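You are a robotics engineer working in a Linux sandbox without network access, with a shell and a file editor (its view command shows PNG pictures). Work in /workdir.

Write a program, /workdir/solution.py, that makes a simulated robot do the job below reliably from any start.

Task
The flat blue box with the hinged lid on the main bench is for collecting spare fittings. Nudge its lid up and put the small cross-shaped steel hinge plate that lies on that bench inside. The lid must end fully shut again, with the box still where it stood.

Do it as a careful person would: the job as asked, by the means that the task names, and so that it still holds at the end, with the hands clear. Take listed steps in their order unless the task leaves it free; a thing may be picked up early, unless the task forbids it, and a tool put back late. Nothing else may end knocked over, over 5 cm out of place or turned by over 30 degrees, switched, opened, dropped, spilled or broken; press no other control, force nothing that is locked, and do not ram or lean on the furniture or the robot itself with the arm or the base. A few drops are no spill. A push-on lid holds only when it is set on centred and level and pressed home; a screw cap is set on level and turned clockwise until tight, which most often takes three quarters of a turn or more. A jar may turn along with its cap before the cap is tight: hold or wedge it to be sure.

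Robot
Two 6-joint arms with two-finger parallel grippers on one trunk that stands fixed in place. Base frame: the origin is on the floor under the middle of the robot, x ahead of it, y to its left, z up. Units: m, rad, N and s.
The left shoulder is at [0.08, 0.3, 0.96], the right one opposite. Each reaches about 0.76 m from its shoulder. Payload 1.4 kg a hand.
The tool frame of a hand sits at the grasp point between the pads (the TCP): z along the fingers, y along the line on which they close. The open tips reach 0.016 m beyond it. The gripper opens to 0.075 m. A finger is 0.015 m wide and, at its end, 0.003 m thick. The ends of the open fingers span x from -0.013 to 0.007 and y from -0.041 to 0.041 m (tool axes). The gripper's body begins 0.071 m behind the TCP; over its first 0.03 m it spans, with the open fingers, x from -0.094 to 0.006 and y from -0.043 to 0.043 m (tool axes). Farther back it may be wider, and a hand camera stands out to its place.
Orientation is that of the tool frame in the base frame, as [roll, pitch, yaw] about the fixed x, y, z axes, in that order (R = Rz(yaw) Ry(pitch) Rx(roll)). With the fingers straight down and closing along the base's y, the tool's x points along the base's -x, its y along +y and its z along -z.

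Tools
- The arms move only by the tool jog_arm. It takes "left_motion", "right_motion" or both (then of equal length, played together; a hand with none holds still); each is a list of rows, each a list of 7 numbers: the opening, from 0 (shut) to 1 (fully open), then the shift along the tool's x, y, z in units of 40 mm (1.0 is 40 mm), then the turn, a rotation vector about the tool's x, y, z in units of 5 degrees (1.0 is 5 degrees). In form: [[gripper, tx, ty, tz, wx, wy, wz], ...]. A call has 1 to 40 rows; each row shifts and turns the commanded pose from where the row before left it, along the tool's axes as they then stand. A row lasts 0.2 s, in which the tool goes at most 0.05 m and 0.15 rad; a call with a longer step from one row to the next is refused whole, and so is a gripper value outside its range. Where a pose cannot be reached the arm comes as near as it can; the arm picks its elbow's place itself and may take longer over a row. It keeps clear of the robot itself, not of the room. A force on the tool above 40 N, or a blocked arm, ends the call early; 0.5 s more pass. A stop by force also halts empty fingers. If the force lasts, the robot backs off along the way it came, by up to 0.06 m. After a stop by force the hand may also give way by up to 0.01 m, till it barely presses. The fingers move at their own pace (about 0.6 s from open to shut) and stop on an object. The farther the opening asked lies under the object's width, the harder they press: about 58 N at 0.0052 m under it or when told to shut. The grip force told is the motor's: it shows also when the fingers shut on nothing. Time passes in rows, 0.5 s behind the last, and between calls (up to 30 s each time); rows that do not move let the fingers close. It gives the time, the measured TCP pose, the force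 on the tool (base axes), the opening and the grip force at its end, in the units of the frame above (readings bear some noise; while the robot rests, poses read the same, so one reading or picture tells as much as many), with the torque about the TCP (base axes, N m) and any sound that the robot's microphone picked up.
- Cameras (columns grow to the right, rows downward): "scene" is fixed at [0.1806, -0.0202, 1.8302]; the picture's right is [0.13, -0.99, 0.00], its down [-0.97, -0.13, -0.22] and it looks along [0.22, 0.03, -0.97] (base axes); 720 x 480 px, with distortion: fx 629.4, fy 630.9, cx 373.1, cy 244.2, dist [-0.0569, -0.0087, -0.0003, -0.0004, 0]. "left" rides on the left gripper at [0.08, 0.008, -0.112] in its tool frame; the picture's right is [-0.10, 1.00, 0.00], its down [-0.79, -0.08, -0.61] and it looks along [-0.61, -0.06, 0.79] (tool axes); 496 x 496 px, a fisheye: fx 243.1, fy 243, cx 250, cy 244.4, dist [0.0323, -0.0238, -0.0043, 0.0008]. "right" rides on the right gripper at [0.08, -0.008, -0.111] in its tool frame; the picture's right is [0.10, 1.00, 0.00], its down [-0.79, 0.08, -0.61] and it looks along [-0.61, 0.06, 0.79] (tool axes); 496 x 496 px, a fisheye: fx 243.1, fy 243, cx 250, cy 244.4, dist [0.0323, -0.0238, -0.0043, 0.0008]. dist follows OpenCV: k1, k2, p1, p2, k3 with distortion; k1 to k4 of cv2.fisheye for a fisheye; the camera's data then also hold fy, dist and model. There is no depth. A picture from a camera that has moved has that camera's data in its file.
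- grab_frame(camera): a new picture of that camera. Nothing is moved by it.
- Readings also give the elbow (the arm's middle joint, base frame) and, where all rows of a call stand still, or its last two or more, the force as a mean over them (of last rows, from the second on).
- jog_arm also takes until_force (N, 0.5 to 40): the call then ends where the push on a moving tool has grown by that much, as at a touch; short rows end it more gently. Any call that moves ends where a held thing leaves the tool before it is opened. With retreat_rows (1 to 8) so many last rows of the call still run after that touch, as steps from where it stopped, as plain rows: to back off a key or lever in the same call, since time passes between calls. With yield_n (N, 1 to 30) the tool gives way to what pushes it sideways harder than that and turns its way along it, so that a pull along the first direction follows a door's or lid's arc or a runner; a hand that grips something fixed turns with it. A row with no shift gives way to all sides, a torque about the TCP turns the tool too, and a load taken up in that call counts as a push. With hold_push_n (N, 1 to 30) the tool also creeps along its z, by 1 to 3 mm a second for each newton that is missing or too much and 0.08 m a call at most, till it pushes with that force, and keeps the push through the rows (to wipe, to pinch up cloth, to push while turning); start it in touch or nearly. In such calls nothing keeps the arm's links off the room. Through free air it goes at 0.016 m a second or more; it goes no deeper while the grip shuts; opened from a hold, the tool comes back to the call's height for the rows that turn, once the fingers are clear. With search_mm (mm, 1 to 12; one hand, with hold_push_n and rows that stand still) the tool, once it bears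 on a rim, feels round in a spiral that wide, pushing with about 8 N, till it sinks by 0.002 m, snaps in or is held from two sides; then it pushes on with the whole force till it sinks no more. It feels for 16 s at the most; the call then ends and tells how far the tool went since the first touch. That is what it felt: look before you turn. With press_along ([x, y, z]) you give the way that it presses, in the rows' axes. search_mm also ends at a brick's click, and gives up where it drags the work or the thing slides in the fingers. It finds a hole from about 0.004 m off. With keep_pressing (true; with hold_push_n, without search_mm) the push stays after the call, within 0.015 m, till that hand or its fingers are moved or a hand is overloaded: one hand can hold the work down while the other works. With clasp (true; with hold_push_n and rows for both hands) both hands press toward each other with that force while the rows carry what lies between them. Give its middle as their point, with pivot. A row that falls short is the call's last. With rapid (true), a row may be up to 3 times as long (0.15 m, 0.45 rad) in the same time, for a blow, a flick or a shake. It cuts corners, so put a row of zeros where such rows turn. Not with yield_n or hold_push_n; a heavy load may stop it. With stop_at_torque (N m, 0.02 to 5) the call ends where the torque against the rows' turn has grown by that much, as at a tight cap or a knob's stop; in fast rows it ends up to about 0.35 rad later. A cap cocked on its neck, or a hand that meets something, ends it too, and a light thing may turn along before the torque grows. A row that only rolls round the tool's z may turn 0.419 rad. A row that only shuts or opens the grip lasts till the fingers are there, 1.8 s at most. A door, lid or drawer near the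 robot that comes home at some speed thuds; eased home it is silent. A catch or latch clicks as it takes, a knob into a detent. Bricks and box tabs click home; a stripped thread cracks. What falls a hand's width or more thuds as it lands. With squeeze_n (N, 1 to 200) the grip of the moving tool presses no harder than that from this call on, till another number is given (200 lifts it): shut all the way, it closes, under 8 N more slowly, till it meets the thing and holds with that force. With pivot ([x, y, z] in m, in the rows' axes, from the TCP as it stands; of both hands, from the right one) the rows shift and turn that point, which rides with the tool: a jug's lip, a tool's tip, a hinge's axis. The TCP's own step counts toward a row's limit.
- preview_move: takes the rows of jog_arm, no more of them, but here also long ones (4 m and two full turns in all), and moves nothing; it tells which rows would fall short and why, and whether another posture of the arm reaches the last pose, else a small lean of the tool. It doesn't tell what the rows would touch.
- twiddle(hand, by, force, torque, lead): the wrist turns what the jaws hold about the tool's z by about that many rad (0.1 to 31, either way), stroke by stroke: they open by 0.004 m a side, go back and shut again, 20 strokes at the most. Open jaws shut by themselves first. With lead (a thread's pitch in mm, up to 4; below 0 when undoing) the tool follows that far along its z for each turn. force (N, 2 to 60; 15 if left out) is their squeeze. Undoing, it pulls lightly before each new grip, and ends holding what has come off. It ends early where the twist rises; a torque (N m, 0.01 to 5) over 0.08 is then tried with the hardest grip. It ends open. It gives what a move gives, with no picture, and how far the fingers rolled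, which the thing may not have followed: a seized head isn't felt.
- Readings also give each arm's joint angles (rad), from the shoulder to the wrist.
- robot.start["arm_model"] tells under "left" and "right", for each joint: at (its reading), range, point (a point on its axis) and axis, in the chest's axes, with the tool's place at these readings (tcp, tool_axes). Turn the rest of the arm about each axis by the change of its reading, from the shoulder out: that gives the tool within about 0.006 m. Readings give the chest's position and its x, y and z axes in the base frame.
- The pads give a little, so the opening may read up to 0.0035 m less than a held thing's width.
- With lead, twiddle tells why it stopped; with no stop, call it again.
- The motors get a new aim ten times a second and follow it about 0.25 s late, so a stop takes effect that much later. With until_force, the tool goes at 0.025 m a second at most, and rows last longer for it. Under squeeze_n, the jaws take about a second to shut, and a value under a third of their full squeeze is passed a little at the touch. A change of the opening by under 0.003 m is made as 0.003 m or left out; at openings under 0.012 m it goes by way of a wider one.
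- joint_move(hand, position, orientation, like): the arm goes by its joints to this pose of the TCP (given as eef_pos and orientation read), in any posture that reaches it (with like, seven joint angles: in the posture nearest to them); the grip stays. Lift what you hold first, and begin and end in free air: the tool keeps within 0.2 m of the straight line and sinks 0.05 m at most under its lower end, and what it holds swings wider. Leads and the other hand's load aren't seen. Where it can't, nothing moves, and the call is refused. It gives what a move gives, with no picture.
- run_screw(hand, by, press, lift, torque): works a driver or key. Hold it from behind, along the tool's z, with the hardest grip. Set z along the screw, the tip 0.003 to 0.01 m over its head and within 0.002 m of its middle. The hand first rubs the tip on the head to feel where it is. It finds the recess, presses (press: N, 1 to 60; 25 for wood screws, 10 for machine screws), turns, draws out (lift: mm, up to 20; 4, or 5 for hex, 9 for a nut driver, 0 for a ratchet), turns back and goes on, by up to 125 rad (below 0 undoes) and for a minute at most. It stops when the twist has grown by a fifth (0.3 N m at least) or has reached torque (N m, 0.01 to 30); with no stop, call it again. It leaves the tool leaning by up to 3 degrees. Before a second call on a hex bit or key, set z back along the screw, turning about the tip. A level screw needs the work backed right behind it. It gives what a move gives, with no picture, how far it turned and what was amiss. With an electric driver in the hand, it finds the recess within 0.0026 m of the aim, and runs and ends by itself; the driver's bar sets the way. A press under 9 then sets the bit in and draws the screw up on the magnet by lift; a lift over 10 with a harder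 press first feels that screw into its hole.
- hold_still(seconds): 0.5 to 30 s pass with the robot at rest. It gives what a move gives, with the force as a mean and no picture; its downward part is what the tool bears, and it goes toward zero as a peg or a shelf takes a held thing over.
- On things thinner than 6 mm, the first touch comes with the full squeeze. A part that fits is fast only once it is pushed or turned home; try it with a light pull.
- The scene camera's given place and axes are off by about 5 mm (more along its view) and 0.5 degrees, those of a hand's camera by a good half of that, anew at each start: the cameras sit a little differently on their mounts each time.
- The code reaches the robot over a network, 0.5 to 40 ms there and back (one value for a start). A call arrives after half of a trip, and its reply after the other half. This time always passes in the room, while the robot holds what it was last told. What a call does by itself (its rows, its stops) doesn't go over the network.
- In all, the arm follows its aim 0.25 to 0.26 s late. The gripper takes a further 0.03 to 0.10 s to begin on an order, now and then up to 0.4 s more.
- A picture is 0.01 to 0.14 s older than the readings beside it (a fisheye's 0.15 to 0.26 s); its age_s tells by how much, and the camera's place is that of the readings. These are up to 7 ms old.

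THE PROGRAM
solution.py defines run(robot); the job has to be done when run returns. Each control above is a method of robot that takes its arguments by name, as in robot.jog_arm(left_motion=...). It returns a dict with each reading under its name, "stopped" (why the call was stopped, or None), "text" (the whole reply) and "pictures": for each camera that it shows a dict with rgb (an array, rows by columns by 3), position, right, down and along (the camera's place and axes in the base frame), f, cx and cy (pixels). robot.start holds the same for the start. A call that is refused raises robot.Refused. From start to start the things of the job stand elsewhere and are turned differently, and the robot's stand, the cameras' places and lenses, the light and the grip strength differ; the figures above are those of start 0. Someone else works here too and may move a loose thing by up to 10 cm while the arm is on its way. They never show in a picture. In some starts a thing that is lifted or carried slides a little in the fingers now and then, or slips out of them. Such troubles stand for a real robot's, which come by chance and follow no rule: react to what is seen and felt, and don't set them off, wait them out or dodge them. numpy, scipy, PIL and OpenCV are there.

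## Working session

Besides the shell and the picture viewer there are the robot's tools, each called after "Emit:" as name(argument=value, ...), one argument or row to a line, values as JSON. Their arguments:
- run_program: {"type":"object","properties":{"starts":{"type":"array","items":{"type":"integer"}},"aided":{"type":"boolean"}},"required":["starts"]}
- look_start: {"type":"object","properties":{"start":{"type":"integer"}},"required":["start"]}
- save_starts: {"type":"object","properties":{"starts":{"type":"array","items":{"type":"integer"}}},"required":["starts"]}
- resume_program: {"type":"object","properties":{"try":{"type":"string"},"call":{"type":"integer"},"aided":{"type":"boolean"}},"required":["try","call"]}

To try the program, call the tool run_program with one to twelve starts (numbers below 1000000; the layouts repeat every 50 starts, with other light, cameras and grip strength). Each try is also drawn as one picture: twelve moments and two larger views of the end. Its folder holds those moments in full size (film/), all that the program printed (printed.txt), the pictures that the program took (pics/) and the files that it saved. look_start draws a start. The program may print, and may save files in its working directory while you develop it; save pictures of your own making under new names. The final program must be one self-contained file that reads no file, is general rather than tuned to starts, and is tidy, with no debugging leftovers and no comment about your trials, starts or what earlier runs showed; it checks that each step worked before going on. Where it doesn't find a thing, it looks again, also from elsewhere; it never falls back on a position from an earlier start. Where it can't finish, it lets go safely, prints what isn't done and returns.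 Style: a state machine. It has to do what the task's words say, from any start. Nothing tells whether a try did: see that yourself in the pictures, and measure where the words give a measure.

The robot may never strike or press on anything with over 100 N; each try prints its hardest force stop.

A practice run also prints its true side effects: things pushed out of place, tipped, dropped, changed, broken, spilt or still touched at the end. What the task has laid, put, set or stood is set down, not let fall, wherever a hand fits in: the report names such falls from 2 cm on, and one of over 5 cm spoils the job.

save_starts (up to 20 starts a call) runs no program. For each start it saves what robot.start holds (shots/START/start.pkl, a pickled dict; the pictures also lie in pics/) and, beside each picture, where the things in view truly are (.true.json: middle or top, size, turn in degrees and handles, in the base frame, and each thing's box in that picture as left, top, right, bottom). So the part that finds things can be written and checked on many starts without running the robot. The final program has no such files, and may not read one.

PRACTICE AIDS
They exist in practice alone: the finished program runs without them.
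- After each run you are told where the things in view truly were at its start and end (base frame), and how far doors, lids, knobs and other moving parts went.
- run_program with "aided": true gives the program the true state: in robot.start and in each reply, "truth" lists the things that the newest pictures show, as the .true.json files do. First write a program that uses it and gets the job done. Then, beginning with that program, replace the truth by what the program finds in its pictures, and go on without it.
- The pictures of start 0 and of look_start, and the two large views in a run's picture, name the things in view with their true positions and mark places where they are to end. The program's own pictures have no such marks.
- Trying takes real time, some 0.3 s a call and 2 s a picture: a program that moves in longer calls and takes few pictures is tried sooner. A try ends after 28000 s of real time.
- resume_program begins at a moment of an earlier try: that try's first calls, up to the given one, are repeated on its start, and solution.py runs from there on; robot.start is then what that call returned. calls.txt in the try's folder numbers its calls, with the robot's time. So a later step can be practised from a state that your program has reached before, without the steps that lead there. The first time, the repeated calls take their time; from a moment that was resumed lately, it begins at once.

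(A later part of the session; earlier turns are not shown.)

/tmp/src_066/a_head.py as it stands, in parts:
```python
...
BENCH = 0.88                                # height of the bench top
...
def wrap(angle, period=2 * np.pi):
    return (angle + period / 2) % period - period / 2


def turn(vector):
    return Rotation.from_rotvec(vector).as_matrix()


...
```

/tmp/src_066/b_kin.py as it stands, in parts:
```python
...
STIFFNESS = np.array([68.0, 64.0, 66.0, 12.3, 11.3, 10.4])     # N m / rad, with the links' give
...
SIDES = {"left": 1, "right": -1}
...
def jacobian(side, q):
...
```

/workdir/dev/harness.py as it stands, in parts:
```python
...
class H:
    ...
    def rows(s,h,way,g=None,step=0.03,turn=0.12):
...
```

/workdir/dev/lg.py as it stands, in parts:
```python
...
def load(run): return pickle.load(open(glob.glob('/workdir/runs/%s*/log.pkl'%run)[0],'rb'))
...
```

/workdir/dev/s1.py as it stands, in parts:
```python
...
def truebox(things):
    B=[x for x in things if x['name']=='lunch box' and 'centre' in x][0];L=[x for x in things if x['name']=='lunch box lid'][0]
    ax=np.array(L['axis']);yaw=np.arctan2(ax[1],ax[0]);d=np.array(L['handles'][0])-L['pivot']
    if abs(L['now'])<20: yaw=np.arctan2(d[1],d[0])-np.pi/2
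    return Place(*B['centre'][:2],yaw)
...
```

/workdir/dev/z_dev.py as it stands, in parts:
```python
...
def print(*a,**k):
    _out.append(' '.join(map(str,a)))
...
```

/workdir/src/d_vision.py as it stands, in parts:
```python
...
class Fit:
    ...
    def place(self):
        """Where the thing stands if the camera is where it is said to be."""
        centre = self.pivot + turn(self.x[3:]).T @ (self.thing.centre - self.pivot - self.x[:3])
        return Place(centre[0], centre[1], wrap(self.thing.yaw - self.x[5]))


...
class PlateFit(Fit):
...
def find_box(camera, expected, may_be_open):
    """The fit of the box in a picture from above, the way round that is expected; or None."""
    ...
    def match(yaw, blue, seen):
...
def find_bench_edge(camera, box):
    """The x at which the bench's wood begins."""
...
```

```bash
cd /workdir; cat dev/lg.py dev/sl.py dev/s2.py dev/dry2.py; cat shots/30/pics/*scene*.true.json | head -80
```

```text
import sys,pickle,glob,numpy as np
exec(''.join(open(f).read() for f in sorted(glob.glob('/workdir/src/[a-f]_*.py'))))
np.set_printoptions(precision=3,suppress=True,linewidth=200)
def load(run): return pickle.load(open(glob.glob('/workdir/runs/%s*/log.pkl'%run)[0],'rb'))
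def mm(v): return '['+' '.join('%4.0f'%x for x in np.asarray(v)*1e3)+']'
def nn(v): return '['+' '.join('%3.0f'%x for x in np.asarray(v))+']'
def tbox(T):
    g=lambda n:next((x for x in T or [] if x['name']==n and 'centre' in x),None)
    B,L=g('lunch box'),g('lunch box lid')
    if not B or not L: return None
    d=np.array(L['pivot'])-B['centre'];y=np.arctan2(-d[1],-d[0])-np.pi/2;ax=L['axis'];y2=np.arctan2(ax[1],ax[0])
    return Place(*B['centre'][:2],y+wrap(y2-y,np.pi)),L.get('now')
def tplate(T):
    P=next((x for x in T or [] if x['name']=='hinge plate' and 'centre' in x),None);return P and P['centre']
def fp(b): return 'None' if b is None else '(%.0f %.0f %.1f)'%(b.x*1e3,b.y*1e3,np.degrees(wrap(b.yaw)))
def show(L,a,b,hands=('left','right')):
    for i in range(a,b):
        n,k,o=L[i];s='%d %s'%(i,n[:4])
        if n=='grab_frame': print(s,k['camera']);continue
        for h in hands:
            R=Rotation.from_euler('xyz',o[h+'_orientation']).as_matrix();tip=np.array(o[h+'_eef_pos'])+R@TIP
            s+=' |%s%s t%2.0f F%s'%('*' if h+'_motion' in k else ' ',mm(tip-[0,0,.88]),np.degrees(np.arccos(-R[2,2])),nn(-np.array(o[h+'_ft_force'])))
        t=tbox(o.get('truth'));p=tplate(o.get('truth'))
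        print(s,len(k.get('left_motion',k.get('right_motion',[]))),t and fp(t[0]),t and t[1],p and mm(np.array(p)-[0,0,.88]),'STOP' if o['stopped'] else '')
if __name__=='__main__':
    show(load(sys.argv[1]),int(sys.argv[2]),int(sys.argv[3]),sys.argv[4:] or ("left","right"))
import sys;sys.path.insert(0,'/workdir/dev')
from lg import *
for d in sorted(sum([glob.glob('/workdir/runs/%s*'%p) for p in sys.argv[1:]],[])):
    try: L=pickle.load(open(d+'/log.pkl','rb'))
    except Exception as e: continue
    print('==',d[14:]);seg=[]
    def st(o):
        T=[];t=[];F=[]
        for h in SIDES:
            R=Rotation.from_euler('xyz',o[h+'_orientation']).as_matrix();T.append(np.array(o[h+'_eef_pos'])+R@TIP);t.append(np.degrees(np.arccos(-R[2,2])));F.append(-o[h+'_ft_force'][2])
        return np.array(T),t,F,tbox(o.get('truth'))
    for i,(n,k,o) in enumerate(L):
        on=False
        if n=='jog_arm' and 'left_motion' in k and 'right_motion' in k and o['left_gripper_width']<.01:
            s=st(o);on=s[3] is not None and (abs(s[0][:,2]-.956)<.012).all() and max(s[2])<-4
        if on: seg.append((i,s))
        elif seg:
            if len(seg)>1:
                a,b=seg[0][1],seg[-1][1];B0,B1=a[3][0],b[3][0]
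                ang=lambda T:np.arctan2(*(T[0]-T[1])[1::-1])
                mid=a[0].mean(0);carried=B1.world(B0.local(mid))-mid
                print('%3d r%3.0f tilt %s F %s  turn %5.1f -> %5.1f  shift %s -> %s  at %s slip %s %s'%(seg[0][0],np.linalg.norm(a[0][0]-a[0][1])*500,nn(a[1]),nn(np.mean([s[2] for _,s in seg],0)),np.degrees(wrap(ang(b[0])-ang(a[0]))),np.degrees(B0.turn_to(B1)),mm((b[0].mean(0)-mid)[:2]),mm(carried[:2]),fp(B0),*['%.0f'%(1e3*np.linalg.norm((B1.local(b[0][j])-B0.local(a[0][j]))[:2])) for j in (0,1)]))
            seg=[]
import sys;sys.path.insert(0,'/workdir/dev')
from s1 import *
for s in range(int(sys.argv[1]),50,2):
    d,T,cam=load(s);tb=truebox(T);P=[x for x in T if x['name']=='hinge plate'][0]
    f=find_box(cam,None,False)
    if f is None: print(s,'NO BOX');continue
    b=f.place();e=find_bench_edge(cam,b);p,sc=find_plate(cam.without(b,0),(e-.04,BENCH_LOW[1]),BENCH_HIGH)
    c2=cam.without(b,0);c2.hidden=c2.hidden|grow(c2.mask([c2.local(p.world(S)) for S in PLATE_SOLIDS]),8);p2,s2=find_plate(c2,(e-.04,BENCH_LOW[1]),BENCH_HIGH)
    print(s,'box %.0f %.0f %.0f'%((b.x-tb.x)*1e3,(b.y-tb.y)*1e3,np.degrees(tb.turn_to(b))),'| plate %.0f %.0f yaw %.0f sc %.2f next %.2f'%((p.x-P['centre'][0])*1e3,(p.y-P['centre'][1])*1e3,np.degrees(wrap(p.yaw-np.radians(P['yaw']),np.pi)),sc,s2),'| edge %.3f'%e)
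"""kinematic dry run with a perfect world: python dev/dry2.py START..."""
import sys,pickle,json,numpy as np,os,time
from scipy.spatial.transform import Rotation as Rot
g={}
exec(''.join(open(f'/workdir/src/{f}').read() for f in sorted(os.listdir('/workdir/src')) if f.endswith('.py')),g);globals().update(g)
def truebox(things):
    B=[x for x in things if x['name']=='lunch box' and 'centre' in x][0];L=[x for x in things if x['name']=='lunch box lid'][0]
    d=np.array(L['handles'][0])-L['pivot'];return Place(*B['centre'][:2],np.arctan2(d[1],d[0])-np.pi/2)
class Fake:
    class Refused(Exception): pass
    def __init__(s,n):
        s.start=pickle.load(open(f'/workdir/shots/{n}/start.pkl','rb'));s.T=json.load(open(f'/workdir/shots/{n}/pics/000_scene.true.json'))['things']
        s.o=dict(s.start);s.P={h:(np.array(s.o[h+'_eef_pos']),Rot.from_euler('xyz',s.o[h+'_orientation']).as_matrix()) for h in SIDES};s.k=0;s.worst=9;s.gap=9;s.rows=0;s.low=9
        s.q={h:np.delete(s.o[h+'_joint angles'],2) for h in SIDES}
    def jog_arm(s,**k):
        s.k+=1;o=dict(s.o);n=max(len(k.get(h+'_motion',[])) for h in SIDES);assert n<=40;s.rows+=n
        for i in range(n):
            for h,sd in SIDES.items():
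                rows=k.get(h+'_motion')
                if not rows: continue
                assert len(rows)==n;r=rows[i];p,R=s.P[h]
                assert np.linalg.norm(r[1:4])*.04<=.0501 and np.linalg.norm(r[4:])*np.radians(5)<=.1501 and 0<=r[0]<=1,r
                p=p+R@np.array(r[1:4])*.04;R=R@Rot.from_rotvec(np.array(r[4:])*np.radians(5)).as_matrix();s.q[h],m=inverse(sd,p,R);s.worst=min(s.worst,m)
                s.P[h]=(p,R);o[h+'_gripper_width']=r[0]*.075
            s.gap=min(s.gap,clearance(*[arm_balls(sd,s.q[h],o[h+'_gripper_width']) for h,sd in SIDES.items()]))
        for arm in s.job.rig.arms:
            h=arm.name;q=arm.joints(arm.aim);p,R,_=forward(arm.side,q)
            o[h+'_eef_pos']=list(p);o[h+'_orientation']=list(Rot.from_matrix(R).as_euler('xyz'));o[h+'_joint angles']=list(np.insert(q,2,0))
        o['time_s']+=.5+.2*n;o['stopped']=None;o['text']='';s.o=o;return o
    def grab_frame(s,camera): return {'pictures':s.start['pictures'],'text':'','stopped':None}
def see_box(s,expected=None):
    s.park();s.room.box=expected or truebox(s.rig.robot.T);return s.rig.scene_camera()
Job.see_box=see_box;Job.sight=lambda *a,**k:None
if __name__=='__main__':
  _sl=Job.slide;N=[0]
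  def slide(s,end): N[0]+=1;_sl(s,end)
  Job.slide=slide
  for n in map(int,sys.argv[1:]) if len(sys.argv)>1 else range(50):
    f=Fake(n);j=f.job=Job(f);st='survey';N[0]=0;t=time.time()
    try:
        while st: st=getattr(j,st)()
    except Trouble as e: print(n,'TROUBLE',st,e)
    print(n,'slides',N[0],'calls',f.k,'t %.0f margin %.3f armgap %.3f cpu %.1f'%(f.o['time_s'],f.worst,f.gap,time.time()-t))
{"time_s": 0.0, "things": [{"name": "hinge plate", "centre": [0.637, 0.011, 0.884], "size": [0.05, 0.036, 0.009], "yaw": -146.0, "tilt": 0, "foot_top_z": [0.88, 0.889], "box": [377, 135, 399, 164]}, {"name": "lunch box", "top": [0.527, -0.262, 0.884], "size": [0.182, 0.11], "yaw": -21.0}, {"name": "lunch box", "centre": [0.527, -0.262, 0.901], "size": [0.21, 0.138, 0.043], "yaw": -21.0, "tilt": 0, "foot_top_z": [0.88, 0.923], "box": [438, 213, 519, 356]}, {"name": "lunch box lid", "centre": [0.526, -0.264, 0.947], "handles": [[0.501, -0.329, 0.93]], "moves": "turns", "axis": [-0.93, 0.36, 0.0], "pivot": [0.553, -0.196, 0.924], "now": -0.0, "shut_open": [0.0, 105.0], "box": [438, 209, 590, 356]}, {"name": "freshly glued block", "centre": [0.51, 0.59, 0.905], "size": [0.1, 0.046, 0.05], "yaw": -88.0, "tilt": 0, "foot_top_z": [0.88, 0.93], "box": [13, 24, 90, 85]}, {"name": "freshly glued block", "centre": [0.57, 0.59, 0.905], "size": [0.1, 0.046, 0.05], "yaw": -90.0, "tilt": 0, "foot_top_z": [0.88, 0.93], "box": [33, -5, 108, 57]}, {"name": "dark pine sample", "centre": [0.675, 0.54, 0.89], "size": [0.16, 0.06, 0.02], "yaw": -87.0, "tilt": 0, "foot_top_z": [0.88, 0.9], "box": [84, -11, 180, 30]}, {"name": "round knob", "centre": [0.635, -0.485, 0.892], "size": [0.03, 0.03, 0.025], "yaw": 90.0, "tilt": 0, "foot_top_z": [0.88, 0.905], "box": [652, 282, 672, 301]}, {"name": "pale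 pine sample", "centre": [0.75, 0.53, 0.89], "size": [0.16, 0.06, 0.02], "yaw": -90.0, "tilt": 0, "foot_top_z": [0.88, 0.9], "box": [171, -12, 196, -2]}]}
```

```bash
cd /workdir; ls runs | tail -12; for d in runs/066* runs/063*; do echo == $d; grep -n "lower_lid" $d/full.txt | head; done; cat dev/g15.py | head -60
```

```text
058_start72
059_start72
060_start72
061_start72
062_start72
063_start72
064_start72
065_start72
066_start2
066_start30
066_start72
066_start9
== runs/066_start2
145:see_plate -> lower_lid plate (620 99 79.0) #296 t420  plate [0.631, 0.097, 0.884] t0
173:lower_lid -> see_box #331 t452 true (504 7 -268.3) lid 2.6 tilt 0 plate [0.631, 0.097, 0.884] t0
== runs/066_start30
270:see_box -> lower_lid seen (517 -14 91.4) lid 105 votes 725 #656 t1041  plate [0.645, 0.014, 0.884] t0
308:lower_lid -> see_box #698 t1079 true (434 -21 -268.3) lid 105.0 tilt 0
== runs/066_start72
97:see_plate -> lower_lid plate (548 187 -2.0) #166 t200  plate [0.508, 0.027, 0.888] t0
134:lower_lid -> see_box #206 t236 true (517 51 -270.6) lid 9.9 tilt 0 plate [0.503, 0.079, 0.888] t0
== runs/066_start9
== runs/063_start72
from g13 import *
def contact(box,aim):
    "first lid angle at which the upper finger touches, and where (lid axes), how far from the tip"
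    s=-np.sign(aim.contact[1]);F=fingerpts(aim.width,s);P=box.local(F@aim.axes.T+aim.tcp)
    for a in np.arange(40,150,.5):
        Q=with_lid(P,-np.radians(a));top=LID_TOP-np.interp(HALF_LENGTH-abs(Q[:,0]),[0,.0028,.01,.038],[.012,.004,.0015,0])
        m=(abs(Q[:,0])<HALF_LENGTH)&(abs(Q[:,1])<HALF_WIDTH)&(Q[:,2]>SEAM)&(Q[:,2]<top)
        m&=np.hypot(np.maximum(abs(Q[:,0])-.081,0),np.maximum(abs(Q[:,1])-.045,0))<.0237
        if m.any(): return 'a%.0f u%.0f r%.0f tool %s'%(a,Q[m][0,0]*1e3,(Q[m][0,1]+.071)*1e3,(F[m][0]*1e3).round())
for X in(.49,.52):
  box=Place(X,0,np.pi/2)
  for name,path in(('old',[(d,np.interp(d,[15,90],[.088,.078])) for d in(97,81,73,65,57,49,41)]),('new',[(100,.049),(85,.048),(72,.0506),(60,.061),(52,.075),(47,.087),(41,.088)])):
    for d,r in path:
        tilt,sw,so=(np.interp(d,[15,90],e) for e in([50,44],[35,np.interp(box.x,[.5,.55],[22,33])],[0,9]))
        a=fk(box,d,r,tilt,sw,so,-.018);q,m=inverse(-1,a.tcp,a.axes)
        print(X,name,d,'m%.2f'%m,'%.0f-%.0f'%lidrange(box,a),contact(box,a))grep: runs/063_start72/full.txt: No such file or directory
```

```bash
cd /workdir; sed -n 97,140p runs/066_start72/full.txt; echo; sed -n 145,175p runs/066_start2/full.txt; cat dev/g13.py | head -40; sed -n 1,60p runs/066_start2/full.txt | cut -c1-150
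```

```text
see_plate -> lower_lid plate (548 187 -2.0) #166 t200  plate [0.508, 0.027, 0.888] t0
  sight 168 left [4 10 -4] [ 0.1  1.6 -0.1] m123/153+0
  sight 169 right [-3 8 -2] [-2.2 -3.5  3. ] m135/163+0
  sight 171 left [3 10 -4] [0.1 1.2 0.1] m175/227+0
  sight 172 right [-4 7 -0] [-2.3 -4.   2.6] m173/220+0
     173 (522 -1 -268.3) 105.0 | [106 -80 121] p[-2 -5 -0] w75 | [-105 -81 123] p[1 -6 1] w75
     174 (522 -1 -268.3) 105.0 | [-104 -82 118] p[1 3 -1] w75
     175 (522 -1 -268.3) 105.0 | [-104 -81 116] p[0 4 0] w75
     176 (522 -1 -268.3) 105.0 | [-104 -81 117] p[1 6 -1] w75
     177 (522 -1 -268.3) 105.0 | [-104 -80 117] p[0 0 2] w75
     178 (522 -1 -268.3) 105.0 | [-104 -80 125] p[0 -0 2] w75
     179 (522 -1 -268.3) 105.0 | [78 -80 121] p[-1 -1 0] w75 | [-76 -79 125] p[1 8 -1] w75
     180 (522 -1 -268.3) 105.0 | [-76 -81 123] p[-0 4 0] w75
     181 (522 -1 -268.3) 105.0 | [76 -72 105] p[0 9 0] w75 | [-76 -71 121] p[1 14 -2] w75
     182 (522 -1 -268.3) 105.0 | [75 -70 129] p[1 10 -1] w75
     183 (522 -1 -268.3) 103.2 | [77 -61 121] p[1 12 -2] w75 | [-78 -63 121] p[1 14 -2] w75
     184 (522 -1 -268.3) 102.1 | [-76 -59 122] p[-1 9 -1] w75
     185 (522 0 -268.3) 96.3 | [78 -50 118] p[1 7 -0] w75 | [-77 -49 125] p[-1 7 -1] w75
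     186 (522 0 -268.3) 94.8 | [79 -48 120] p[1 4 2] w75 | [-77 -47 123] p[-0 4 -1] w75
     187 (521 0 -268.3) 88.2 | [79 -37 119] p[1 5 -1] w75 | [-77 -36 119] p[0 12 -2] w75
     188 (521 0 -268.3) 81.4 | [79 -26 113] p[1 7 -0] w75 | [-79 -25 115] p[-1 8 0] w75
     189 (521 0 -268.3) 76.1 | [80 -16 107] p[1 6 -1] w75 | [-80 -15 113] p[-1 7 -2] w75
     190 (521 0 -268.3) 75.7 | [-80 -15 112] p[-1 1 -1] w75
     191 (521 0 -268.3) 46.6 | [81 -7 99] p[1 8 -1] w75 | [-82 -4 93] p[-0 -5 1] w75
     192 (522 0 -268.9) 43.6 | [-83 -7 93] p[-1 -2 0] w75
     193 (522 0 -268.9) 37.9 | [82 1 91] p[-0 5 -2] w75 | [-83 1 88] p[-2 5 -2] w75
     194 (522 0 -268.9) 30.1 | [83 9 79] p[1 4 0] w75 | [-85 7 79] p[-0 5 -1] w75
     195 (522 0 -268.9) 30.6 | [84 8 80] p[1 5 1] w75
     196 (522 0 -268.9) 25.7 | [85 12 72] p[1 -4 1] w75 | [-86 12 70] p[-0 -0 -0] w75
     197 (522 0 -268.9) 25.6 | [86 12 72] p[-0 2 0] w75
     198 (522 0 -268.9) 21.8 | [90 15 67] p[0 1 -1] w75 | [-89 14 64] p[-0 2 -1] w75
     199 (522 0 -268.9) 19.6 | [91 16 63] p[1 -0 -1] w75 | [-90 16 63] p[-0 5 -0] w75
     200 (522 1 -268.9) 14.7 | [98 16 57] p[1 -2 -2] w75 | [-97 16 60] p[-1 -0 -2] w75
     201 (522 1 -269.4) 12.4 | [97 17 54] p[-0 -2 -0] w75 | [-97 17 56] p[-1 -3 -0] w75
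     202 (522 1 -269.4) 10.2 | [100 17 51] p[0 0 -1] w75 | [-101 17 51] p[-1 -4 -2] w75
     203 (522 6 -270.0) 10.2 | [106 17 51] p[0 -2 -1] w75 | [-110 16 50] p[-1 -2 -2] w75
     204 (521 10 -270.0) 9.9 | [111 17 51] p[1 -3 -2] w75
lower_lid -> see_box #206 t236 true (517 51 -270.6) lid 9.9 tilt 0 plate [0.503, 0.079, 0.888] t0
see_box -> press_lid seen (519 86 90.3) lid 0 votes 106 #208 t240  plate [0.503, 0.108, 0.888] t0
TROUBLE in press_lid the right arm can't reach #208 t240  plate [0.503, 0.108, 0.888] t0
press_lid: the right arm can't reach
see_box -> press_lid seen (519 86 90.2) lid 0 votes 106 #210 t241  plate [0.503, 0.108, 0.888] t0
TROUBLE in press_lid the right arm can't reach #210 t241  plate [0.503, 0.108, 0.888] t0
press_lid: the right arm can't reach

see_plate -> lower_lid plate (620 99 79.0) #296 t420  plate [0.631, 0.097, 0.884] t0
  sight 298 left [-11 8 -1] [-0.5  1.2  0.1] m152/171+0
  sight 299 right [-12 -2 2] [ 0.7 -0.2 -0.9] m146/188+0
  sight 305 left [-10 5 -1] [-0.7  0.7 -0.1] m203/252+0
  sight 306 right [-12 -1 1] [ 0.6 -0.3 -0.9] m212/267+0
     307 (504 8 -268.9) 105.0 | [105 -82 121] p[0 -7 1] w75 | [-106 -80 121] p[1 8 0] w75
     308 (504 8 -268.9) 105.0 | [76 -83 123] p[-1 4 -3] w75 | [-76 -79 124] p[0 9 -2] w75
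     309 (504 8 -268.9) 105.0 | [75 -82 117] p[-0 2 -1] w75
     310 (504 8 -268.9) 105.0 | [75 -71 112] p[0 12 -2] w75 | [-76 -70 125] p[1 7 -2] w75
     311 (504 8 -268.9) 105.0 | [75 -69 124] p[-1 0 1] w75
     312 (504 8 -268.9) 103.1 | [77 -60 124] p[-1 0 -0] w75 | [-77 -60 124] p[-0 10 -1] w75
     313 (503 8 -268.9) 97.7 | [77 -51 125] p[1 6 -2] w75 | [-80 -52 123] p[-2 11 -3] w75
     314 (503 8 -268.9) 96.2 | [78 -48 124] p[1 4 -0] w75 | [-77 -49 123] p[-1 6 -1] w75
     315 (503 8 -268.9) 89.2 | [78 -37 116] p[1 6 -1] w75 | [-78 -36 119] p[-1 8 -1] w75
     316 (503 8 -268.9) 81.0 | [80 -23 107] p[-1 6 -1] w75 | [-79 -23 113] p[-0 6 -0] w75
     317 (503 8 -268.9) 80.8 | [80 -23 108] p[0 0 3] w75 | [-78 -24 113] p[-0 7 0] w75
     318 (503 8 -268.9) 77.4 | [80 -17 113] p[-0 8 0] w75 | [-81 -19 109] p[0 -1 1] w75
     319 (503 8 -268.9) 76.3 | [82 -16 110] p[1 -5 2] w75 | [-81 -17 109] p[-1 7 -1] w75
     320 (503 8 -268.9) 63.3 | [83 -8 96] p[1 6 -2] w75 | [-82 -7 99] p[-1 3 -0] w75
     321 (503 8 -268.9) 43.7 | [82 -7 99] p[-0 8 1] w75
     322 (503 8 -268.9) 36.4 | [84 1 89] p[0 7 -0] w75 | [-83 2 89] p[-0 5 -1] w75
     323 (503 8 -268.9) 30.0 | [85 7 79] p[0 3 -1] w75 | [-84 9 80] p[-1 4 -1] w75
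     324 (503 8 -268.9) 23.2 | [86 11 68] p[1 5 -1] w75 | [-86 14 69] p[-0 6 -0] w75
     325 (503 8 -268.9) 18.6 | [91 14 63] p[-0 1 -1] w75 | [-90 16 63] p[-1 5 -1] w75
     326 (503 8 -268.9) 15.1 | [96 14 60] p[0 1 -1] w75 | [-96 17 59] p[-0 5 -1] w75
     327 (503 8 -268.9) 14.1 | [98 15 58] p[1 1 -1] w75 | [-96 17 58] p[-1 0 -1] w75
     328 (504 7 -268.3) 8.3 | [101 18 51] p[0 0 -2] w75 | [-103 17 51] p[-1 1 -1] w75
     329 (504 7 -268.3) 2.7 | [110 17 49] p[1 -3 -1] w75 | [-110 15 49] p[-1 1 -2] w75
lower_lid -> see_box #331 t452 true (504 7 -268.3) lid 2.6 tilt 0 plate [0.631, 0.097, 0.884] t0
see_box -> press_lid seen (492 8 91.6) lid 0 votes 543 #333 t455  plate [0.631, 0.097, 0.884] t0
  sight 335 left [-12 8 -3] [-0.1  1.   1. ] m119/99+21
import os
exec(''.join(open(f'/workdir/src/{f}').read() for f in sorted(os.listdir('/workdir/src')) if f.endswith('.py')))
np.set_printoptions(precision=2,suppress=True,linewidth=200)
class A: side=-1
def fingerpts(w,s):
    P=[]
    for z in np.arange(.016,-.066,-.002):
        for x in np.linspace(.006,-.006-min(.016-z,.06)*.97,12):
            for t in(0,.003+min(.016-z,.06)*.34): P.append([x,s*(w/2+t),z])
    return np.array(P)
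def lidrange(box,aim):
    s=np.sign(aim.contact[1]);lo,hi=[box.local(fingerpts(aim.width,k)@aim.axes.T+aim.tcp) for k in(s,-s)]
    def inside(P,a):
        Q=with_lid(P,-a);top=LID_TOP-np.interp(HALF_LENGTH-abs(Q[:,0]),[0,.0028,.01,.038],[.012,.004,.0015,0])
        m=(abs(Q[:,0])<HALF_LENGTH)&(abs(Q[:,1])<HALF_WIDTH)&(Q[:,2]>SEAM)&(Q[:,2]<top)
        m&=np.hypot(np.maximum(abs(Q[:,0])-.081,0),np.maximum(abs(Q[:,1])-.045,0))<.0237
        cav=(abs(Q[:,0])<HALF_LENGTH-.004)&(abs(Q[:,1])<HALF_WIDTH-.004)&(Q[:,2]<LID_TOP-.005)
        return (m&~cav).any()
    G=np.arange(0,150,1.);l=[a for a in G if inside(lo,np.radians(a))];h=[a for a in G if inside(hi,np.radians(a))]
    return (max(l) if l else -1,min(h) if h else -1)
def fk(box,deg,r,tilt,sw,so,beyond):
    _,v,w=HINGE+rot_x(np.radians(deg))@[0,r,0]
    return side_aim(box,A,beyond-.075*np.sin(np.radians(so)),v,w,tilt,sw,.075,so)
if __name__=='__main__':
  box=Place(.545,0,np.pi/2)
  for r in(.06,.075):
    for tilt in(50,65,75):
      for sw in(10,22,33):
        o=[]
        for so in(0,10,20):
            a=fk(box,94,r,tilt,sw,so,-.018);q,m=inverse(-1,a.tcp,a.axes)
            b=fk(box,94,r,tilt,sw,so,.03);q2,m2=inverse(-1,b.tcp,b.axes)
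            o.append('so%d m%.2f/%.2f q2 %.2f low%.0f %s'%(so,m,m2,q[2],((hand_points(.075)@a.axes.T+a.tcp)[:,2].min()-BENCH)*1e3,'%.0f-%.0f'%lidrange(box,a)))
        print(r,tilt,sw,' | '.join(o))
see_box -> see_plate seen (571 -59 -80.1) lid 0 votes 35 #3 t4  plate [0.631, 0.097, 0.884] t0
see_plate -> draw_plate plate (620 99 79.0) #3 t4  plate [0.631, 0.097, 0.884] t0
  platefit 5 [20 70 0] [36 56 6] [  5.1   2.4 -10.6] match 0.23 doubt [23 21 24]
TROUBLE in draw_plate the plate is no longer where it was #5 t11 true (583 -60 -80.2) lid -0.0 tilt 0 plate [0.631, 0.097, 0.884] t0
draw_plate: the plate is no longer where it was
see_box -> see_plate seen (571 -59 -80.1) lid 0 votes 71 #7 t15  plate [0.631, 0.097, 0.884] t0
see_plate -> draw_plate plate (620 99 79.0) #7 t15  plate [0.631, 0.097, 0.884] t0
  platefit 9 [20 70 0] [36 59 6] [  4.4   2.4 -10.5] match 0.23 doubt [22 21 24]
TROUBLE in draw_plate the plate is no longer where it was #9 t22 true (583 -60 -80.2) lid -0.0 tilt 0 plate [0.631, 0.097, 0.884] t0
draw_plate: the plate is no longer where it was
see_box -> see_plate seen (571 -59 -80.1) lid 0 votes 106 #11 t26  plate [0.631, 0.097, 0.884] t0
see_plate -> draw_plate plate (620 99 79.0) #11 t26  plate [0.631, 0.097, 0.884] t0
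  platefit 13 [23 70 0] [38 57 6] [  5.1   1.9 -10.2] match 0.19 doubt [21 19 15]
TROUBLE in draw_plate the plate is no longer where it was #13 t32 true (583 -60 -80.2) lid -0.0 tilt 0 plate [0.631, 0.097, 0.884] t0
draw_plate: the plate is no longer where it was
see_box -> see_plate seen (571 -59 -80.1) lid 0 votes 141 #15 t37  plate [0.631, 0.097, 0.884] t0
see_plate -> draw_plate plate (620 99 79.0) #15 t37  plate [0.631, 0.097, 0.884] t0
  platefit 17 [22 70 0] [37 58 6] [  4.8   1.4 -10.6] match 0.19 doubt [22 21 23]
TROUBLE in draw_plate the plate is no longer where it was #17 t43 true (583 -60 -80.2) lid -0.0 tilt 0 plate [0.631, 0.097, 0.884] t0
draw_plate: the plate is no longer where it was
see_box -> see_plate seen (571 -59 -80.1) lid 0 votes 177 #19 t48  plate [0.631, 0.097, 0.884] t0
see_plate -> draw_plate plate (620 99 79.0) #19 t48  plate [0.631, 0.097, 0.884] t0
  platefit 21 [23 70 0] [39 56 7] [  5.1   2.  -10.4] match 0.20 doubt [17 20 21]
TROUBLE in draw_plate the plate is no longer where it was #21 t54 true (583 -60 -80.2) lid -0.0 tilt 0 plate [0.631, 0.097, 0.884] t0
draw_plate: the plate is no longer where it was
see_box -> see_plate seen (571 -59 -80.1) lid 0 votes 212 #23 t58  plate [0.631, 0.097, 0.884] t0
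see_plate -> bring_box plate (620 99 79.0) #23 t58  plate [0.631, 0.097, 0.884] t0
  sight 25 left [-12 3 -2] [0.6 1.3 0.3] m97/91+6
  sight 26 right [-12 1 2] [ 0.5  0.3 -0.6] m157/163+3
bring_box -> see_box #42 t82 true (516 -8 -86.0) lid -0.0 tilt 0 plate [0.631, 0.097, 0.884] t0
see_box -> see_plate seen (504 -7 -85.8) lid 0 votes 246 #44 t88  plate [0.631, 0.097, 0.884] t0
see_plate -> bring_box plate (620 99 79.0) #44 t88  plate [0.631, 0.097, 0.884] t0
  sight 46 left [-12 6 -2] [0.7 1.4 0.8] m163/157+6
  sight 47 right [-14 1 2] [ 0.4  0.1 -1.4] m113/109+14
bring_box -> see_box #59 t107 true (492 4 -29.4) lid -0.0 tilt 0 plate [0.631, 0.097, 0.884] t0
see_box -> see_plate seen (480 6 -29.3) lid 0 votes 284 #61 t112  plate [0.631, 0.097, 0.884] t0
see_plate -> bring_box plate (620 99 79.0) #61 t112  plate [0.631, 0.097, 0.884] t0
  sight 63 left [-12 7 -2] [0.8 1.7 0.3] m148/144+6
  sight 64 right [-13 0 0] [-0.3  0.3 -0.8] m275/266+13
bring_box -> see_box #80 t134 true (474 -25 -14.5) lid -0.0 tilt 0 plate [0.631, 0.097, 0.884] t0
see_box -> see_plate seen (462 -23 -14.2) lid 0 votes 316 #82 t139  plate [0.631, 0.097, 0.884] t0
see_plate -> bring_box plate (620 99 79.0) #82 t139  plate [0.631, 0.097, 0.884] t0
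  sight 84 left [-14 4 -3] [1.1 0.8 0.7] m280/269+16
  sight 85 right [-14 1 0] [ 0.4 -0.1 -1.3] m203/191+13
bring_box -> see_box #99 t161 true (539 -14 -0.6) lid -0.0 tilt 0 plate [0.631, 0.097, 0.884] t0
see_box -> see_plate seen (527 -13 -0.9) lid 0 votes 346 #101 t166  plate [0.631, 0.097, 0.884] t0
see_plate -> bring_box plate (620 99 79.0) #101 t166  plate [0.631, 0.097, 0.884] t0
  sight 103 left [-11 7 -2] [0.4 0.9 1.1] m98/95+5
  sight 104 right [-9 2 -1] [ 1.   0.1 -0.2] m157/158+0
bring_box -> see_box #119 t188 true (496 -3 0.0) lid -0.0 tilt 0 plate [0.631, 0.097, 0.884] t0
see_box -> see_plate seen (484 -2 -0.3) lid 0 votes 378 #121 t193  plate [0.631, 0.097, 0.884] t0
see_plate -> bring_box plate (620 99 79.0) #121 t193  plate [0.631, 0.097, 0.884] t0
  sight 123 left [-12 3 -3] [0.9 1.1 0.1] m329/313+16
  sight 124 right [-13 -0 1] [ 0.3  0.2 -0.4] m139/130+9
bring_box -> see_box #140 t216 true (539 -7 9.7) lid -0.0 tilt 0 plate [0.631, 0.097, 0.884] t0
see_box -> see_plate seen (527 -5 9.6) lid 0 votes 407 #142 t221  plate [0.631, 0.097, 0.884] t0
  sight 146 left [-15 4 -2] [0.4 1.4 0.5] m104/97+7
see_plate -> bring_box plate (618 103 75.0) #148 t233  plate [0.631, 0.097, 0.884] t0
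  sight 150 left [-8 5 -4] [-0.2  1.   0.7] m153/150+3
  sight 151 right [-13 2 0] [ 0.7 -0.3 -1.6] m94/86+8
```

```bash
cd /workdir; cat > dev/zz.py <<'E'
import sys,re;sys.path.insert(0,'/workdir/dev')
from lg import *
for d in sorted(glob.glob('/workdir/runs/066*')):
    L=pickle.load(open(d+'/log.pkl','rb'));S={}
    for l in open(d+'/full.txt'):
        m=re.match(r'  sight (\d+) (\w+) \[(.*?)\] \[(.*?)\]',l)
        if m: S[int(m[1])]=(m[2],np.r_[np.array(m[3].split(),float)/1e3,np.radians(np.array(m[4].split(),float))])
    for h in SIDES:
        E=np.array([e for n,e in S.values() if n==h]);print(d[14:],h,len(E),'mean',(E[:,:3].mean(0)*1e3).round(1),np.degrees(E[:,3:].mean(0)).round(1),'sd',(E[:,:3].std(0)*1e3).round(1),np.degrees(E[:,3:].std(0)).round(1))
    err={};rows=[];was=False
    for i,(n,k,o) in enumerate(L):
        if i in S: err[S[i][0]]=S[i][1]
        on=n=='jog_arm' and 'left_motion' in k and 'right_motion' in k and o['left_gripper_width']<.01 and len(err)==2 and min(o['left_ft_force'][2],o['right_ft_force'][2])>4
        if on and not was:
            for h,sd in SIDES.items():
                R=turn(err[h][3:])@Rotation.from_euler('xyz',o[h+'_orientation']).as_matrix();p=np.array(o[h+'_eef_pos'])+err[h][:3]
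                low=min((p+R@np.array([x,y,.016]))[2] for x in(-.006,.006) for y in(-.003,.003))-BENCH-.0724
                q=np.delete(o[h+'_joint angles'],2);J=jacobian(sd,q);c=(J[2]**2/STIFFNESS).sum()
                if abs(low)<.02: rows.append((c*1e3,o[h+'_ft_force'][2],low*1e3,np.degrees(np.arccos(-R[2,2]))))
        was=on
    r=np.array(rows)
    if len(r): print('  compl %.1f..%.1f F %.1f  depth mean %.1f sd %.1f'%(r[:,0].min(),r[:,0].max(),r[:,1].mean(),r[:,2].mean(),r[:,2].std()),'fit',np.polyfit(r[:,0]*r[:,1],r[:,2],1))
E
python dev/zz.py
```

```text
066_start2 left 26 mean [-11.5   5.4  -1.9] [0.2 1.2 0.4] sd [1.7 2.5 1.7] [0.6 0.4 0.4]
066_start2 right 27 mean [-13.2  -0.    1.4] [ 0.4  0.  -0.9] sd [1.5 2.9 2. ] [0.6 0.5 0.5]
  compl 4.2..10.6 F 12.7  depth mean 0.0 sd 1.8 fit [-0.041  3.285]
066_start30 left 41 mean [0.7 9.1 0. ] [-0.2 -1.3 -1.6] sd [5.8 5.6 3.1] [0.9 0.8 1.2]
066_start30 right 41 mean [  7.   -9.3 -13.1] [-1.7  3.1  0.3] sd [2.6 7.8 2.8] [0.9 0.3 0.8]
  compl 4.4..10.3 F 11.7  depth mean -1.3 sd 2.2 fit [-0.039  1.878]
066_start72 left 14 mean [ 3.   9.7 -3.1] [0.7 1.3 0.1] sd [1.5 2.1 1.2] [0.4 0.6 0.5]
066_start72 right 13 mean [-1.5  6.9  0.5] [-3.  -3.3  2.9] sd [3.3 1.7 1.6] [0.5 1.3 0.7]
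  compl 4.7..7.7 F 9.5  depth mean 1.9 sd 4.3 fit [-0.209 13.735]
066_start9 left 27 mean [3.1 4.5 2.8] [-0.8 -0.8  2.5] sd [1.8 2.7 1.1] [0.3 0.3 0.4]
066_start9 right 27 mean [ 2.   1.5 -3.1] [-0.4  1.6 -2.9] sd [2.6 0.7 1.8] [0.6 0.5 0.6]
  compl 5.1..10.4 F 11.1  depth mean -1.9 sd 2.3 fit [-0.008 -1.197]
```

```bash
cd /workdir; cat dev/s3.py; cat > dev/lay.py <<'E'
import json,numpy as np,sys
sys.path.insert(0,'/workdir/dev')
from s1 import *
out=[]
for s in range(50):
    d,T,cam=load(s);tb=truebox(T);P=[x for x in T if x['name']=='hinge plate'][0]
    f=find_box(cam,None,False);e=find_bench_edge(cam,f.place())
    O=[(x['name'],x['centre'],x['size'],x['yaw']) for x in T if 'size' in x and 'centre' in x and x['name'] not in('hinge plate','lunch box')]
    out.append(dict(edge=e,box=(tb.x,tb.y,tb.yaw),plate=(*P['centre'][:2],np.radians(P['yaw'])),others=O))
    near=sorted(O,key=lambda o:np.hypot(o[1][0]-.48,o[1][1]))[:2]
    print(s,'e%.2f'%e,'B(%.0f %.0f %.0f)'%(tb.x*1e3,tb.y*1e3,np.degrees(wrap(tb.yaw))),'P(%.0f %.0f)'%(P['centre'][0]*1e3,P['centre'][1]*1e3),*['%s(%.0f %.0f)'%(o[0].split()[-1][:4],o[1][0]*1e3,o[1][1]*1e3) for o in near])
json.dump(out,open('/workdir/dev/lay.json','w'))
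E
python dev/lay.py
```

```text
import sys;sys.path.insert(0,'/workdir/dev')
from lg import *
for run in ('066_start2','066_start9','066_start30','066_start72','063_start72'):
    L=load(run);tb=None;last=None;n_open=0;tp=None;print(run)
    for i,(n,k,o) in enumerate(L):
        t=tbox(o.get('truth'));tb=t or tb;tp=tplate(o.get('truth')) or tp
        if n!='grab_frame': last=o;continue
        h=k['camera'];cam=Camera(o['pictures'][h])
        if h=='scene':
            if tb and tb[1]>90 and n_open<5:
                n_open+=1;f=find_box(cam,tb[0],True)
                if f is None: print(i,'NO BOX');continue
                b=f.place();p,sc=find_plate(cam.without(b,f.lid_angle),(.4,-.5),BENCH_HIGH)
                print(i,'open box',fp(b),fp(tb[0]),'lid %.0f'%np.degrees(f.lid_angle),'inside %.2f'%plate_in_box(cam,b),'bench %.2f'%sc,fp(p),tp)
            continue
        R=Rotation.from_euler('xyz',last[h+'_orientation']).as_matrix();tcp=np.array(last[h+'_eef_pos'])
        if np.linalg.norm(tcp-tp)<.11 and i<130:
            solids=[cam.local(s@R.T+tcp) for s in gripper_solids(last[h+'_gripper_width'])[:-1]];cam.hidden=grow(cam.mask(solids),6)|(cam.rgb.max(2)<8)
            c=cam.without(tb[0],np.radians(tb[1])) if tb else cam
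            p,sc=find_plate(c,np.array(tp[:2])-.09,np.array(tp[:2])+.09);print(i,h,'tip z %.0f'%((tcp+R@TIP)[2]*1e3-880),mm(p.centre[:2]-tp[:2]),'yaw %.0f sc %.2f'%(np.degrees(p.yaw),sc))
0 e0.40 B(491 -146 -81) P(419 68) knob(585 -408) samp(625 540)
1 e0.44 B(536 -148 146) P(478 190) boar(800 -450) samp(675 540)
2 e0.39 B(583 -60 -80) P(631 97) knob(585 -300) samp(625 540)
3 e0.40 B(535 -26 171) P(645 182) knob(616 -400) samp(625 590)
4 e0.35 B(453 -53 18) P(432 174) knob(535 -245) boar(700 -400)
5 e0.41 B(484 -58 -140) P(554 226) knob(585 -271) boar(750 -350)
6 e0.36 B(466 -38 -94) P(534 243) knob(535 -270) boar(700 -350)
7 e0.45 B(535 -75 121) P(597 305) knob(635 -245) boar(800 -400)
8 e0.39 B(527 -55 -12) P(440 119) knob(585 -367) samp(625 540)
9 e0.45 B(610 -32 -89) P(594 160) knob(635 -260) boar(800 -400)
10 e0.41 B(566 -87 -166) P(587 249) knob(585 -391) samp(625 540)
11 e0.35 B(526 -52 47) P(472 109) knob(592 -350) boar(700 -350)
12 e0.35 B(443 -252 140) P(424 138) knob(535 -490) boar(700 -450)
13 e0.41 B(467 -135 66) P(504 70) knob(585 -514) samp(625 540)
14 e0.39 B(618 -47 -92) P(443 96) boar(750 -350) knob(585 -437)
15 e0.41 B(523 -235 62) P(591 -7) knob(531 -450) samp(625 540)
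16 e0.46 B(559 -52 153) P(485 206) knob(635 -328) boar(800 -400)
17 e0.40 B(533 -53 96) P(662 85) knob(585 -425) boar(750 -350)
18 e0.40 B(490 -83 140) P(568 132) knob(585 -344) samp(625 590)
19 e0.39 B(485 -156 -24) P(506 206) knob(634 -350) boar(750 -350)
20 e0.35 B(433 -78 -56) P(462 393) knob(535 -252) boar(700 -450)
21 e0.35 B(518 7 1) P(507 120) boar(700 -400) samp(575 590)
22 e0.45 B(536 -60 83) P(598 165) knob(635 -258) boar(800 -350)
23 e0.36 B(393 -54 -88) P(598 279) knob(535 -173) boar(700 -350)
24 e0.41 B(445 -125 91) P(466 292) knob(585 -286) samp(625 590)
25 e0.35 B(525 -138 -85) P(502 56) boar(700 -400) samp(575 590)
26 e0.46 B(624 -73 -125) P(504 151) knob(675 -350) boar(800 -350)
27 e0.39 B(498 38 -14) P(633 252) knob(585 -193) boar(750 -350)
28 e0.35 B(436 -163 38) P(532 26) boar(700 -400) knob(535 -491)
29 e0.39 B(501 -152 142) P(491 208) knob(585 -315) samp(625 590)
30 e0.45 B(527 -262 159) P(637 11) knob(635 -485) samp(675 540)
31 e0.35 B(526 -83 7) P(447 70) boar(700 -400) samp(575 590)
32 e0.35 B(530 32 58) P(436 270) knob(535 -355) boar(700 -400)
33 e0.45 B(638 -1 80) P(601 394) knob(635 -212) boar(800 -400)
34 e0.45 B(649 60 95) P(512 73) knob(635 -420) boar(800 -350)
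35 e0.46 B(562 -21 72) P(567 191) knob(635 -395) boar(800 -450)
36 e0.40 B(488 -94 78) P(430 224) knob(529 -350) boar(750 -350)
37 e0.39 B(573 -90 -16) P(534 107) knob(585 -469) samp(625 590)
38 e0.35 B(479 34 -19) P(505 274) knob(535 -238) boar(700 -350)
39 e0.47 B(574 -138 65) P(551 277) knob(635 -325) boar(800 -450)
40 e0.36 B(490 8 -146) P(537 193) knob(535 -209) boar(700 -400)
41 e0.39 B(515 -100 48) P(520 132) knob(486 -400) samp(625 590)
42 e0.39 B(492 -136 -85) P(506 138) knob(585 -292) samp(625 540)
43 e0.35 B(493 -197 130) P(466 178) knob(417 -400) boar(700 -400)
44 e0.41 B(533 9 -43) P(627 294) knob(585 -269) boar(750 -350)
45 e0.35 B(508 -207 5) P(474 -80) knob(453 -450) boar(700 -450)
46 e0.40 B(480 -47 -48) P(436 164) knob(585 -224) samp(625 590)
47 e0.35 B(525 -6 126) P(537 166) knob(535 -396) boar(700 -450)
48 e0.40 B(465 -110 2) P(545 22) knob(585 -375) samp(625 540)
49 e0.40 B(580 -149 19) P(481 31) knob(493 -450) samp(625 540)
```

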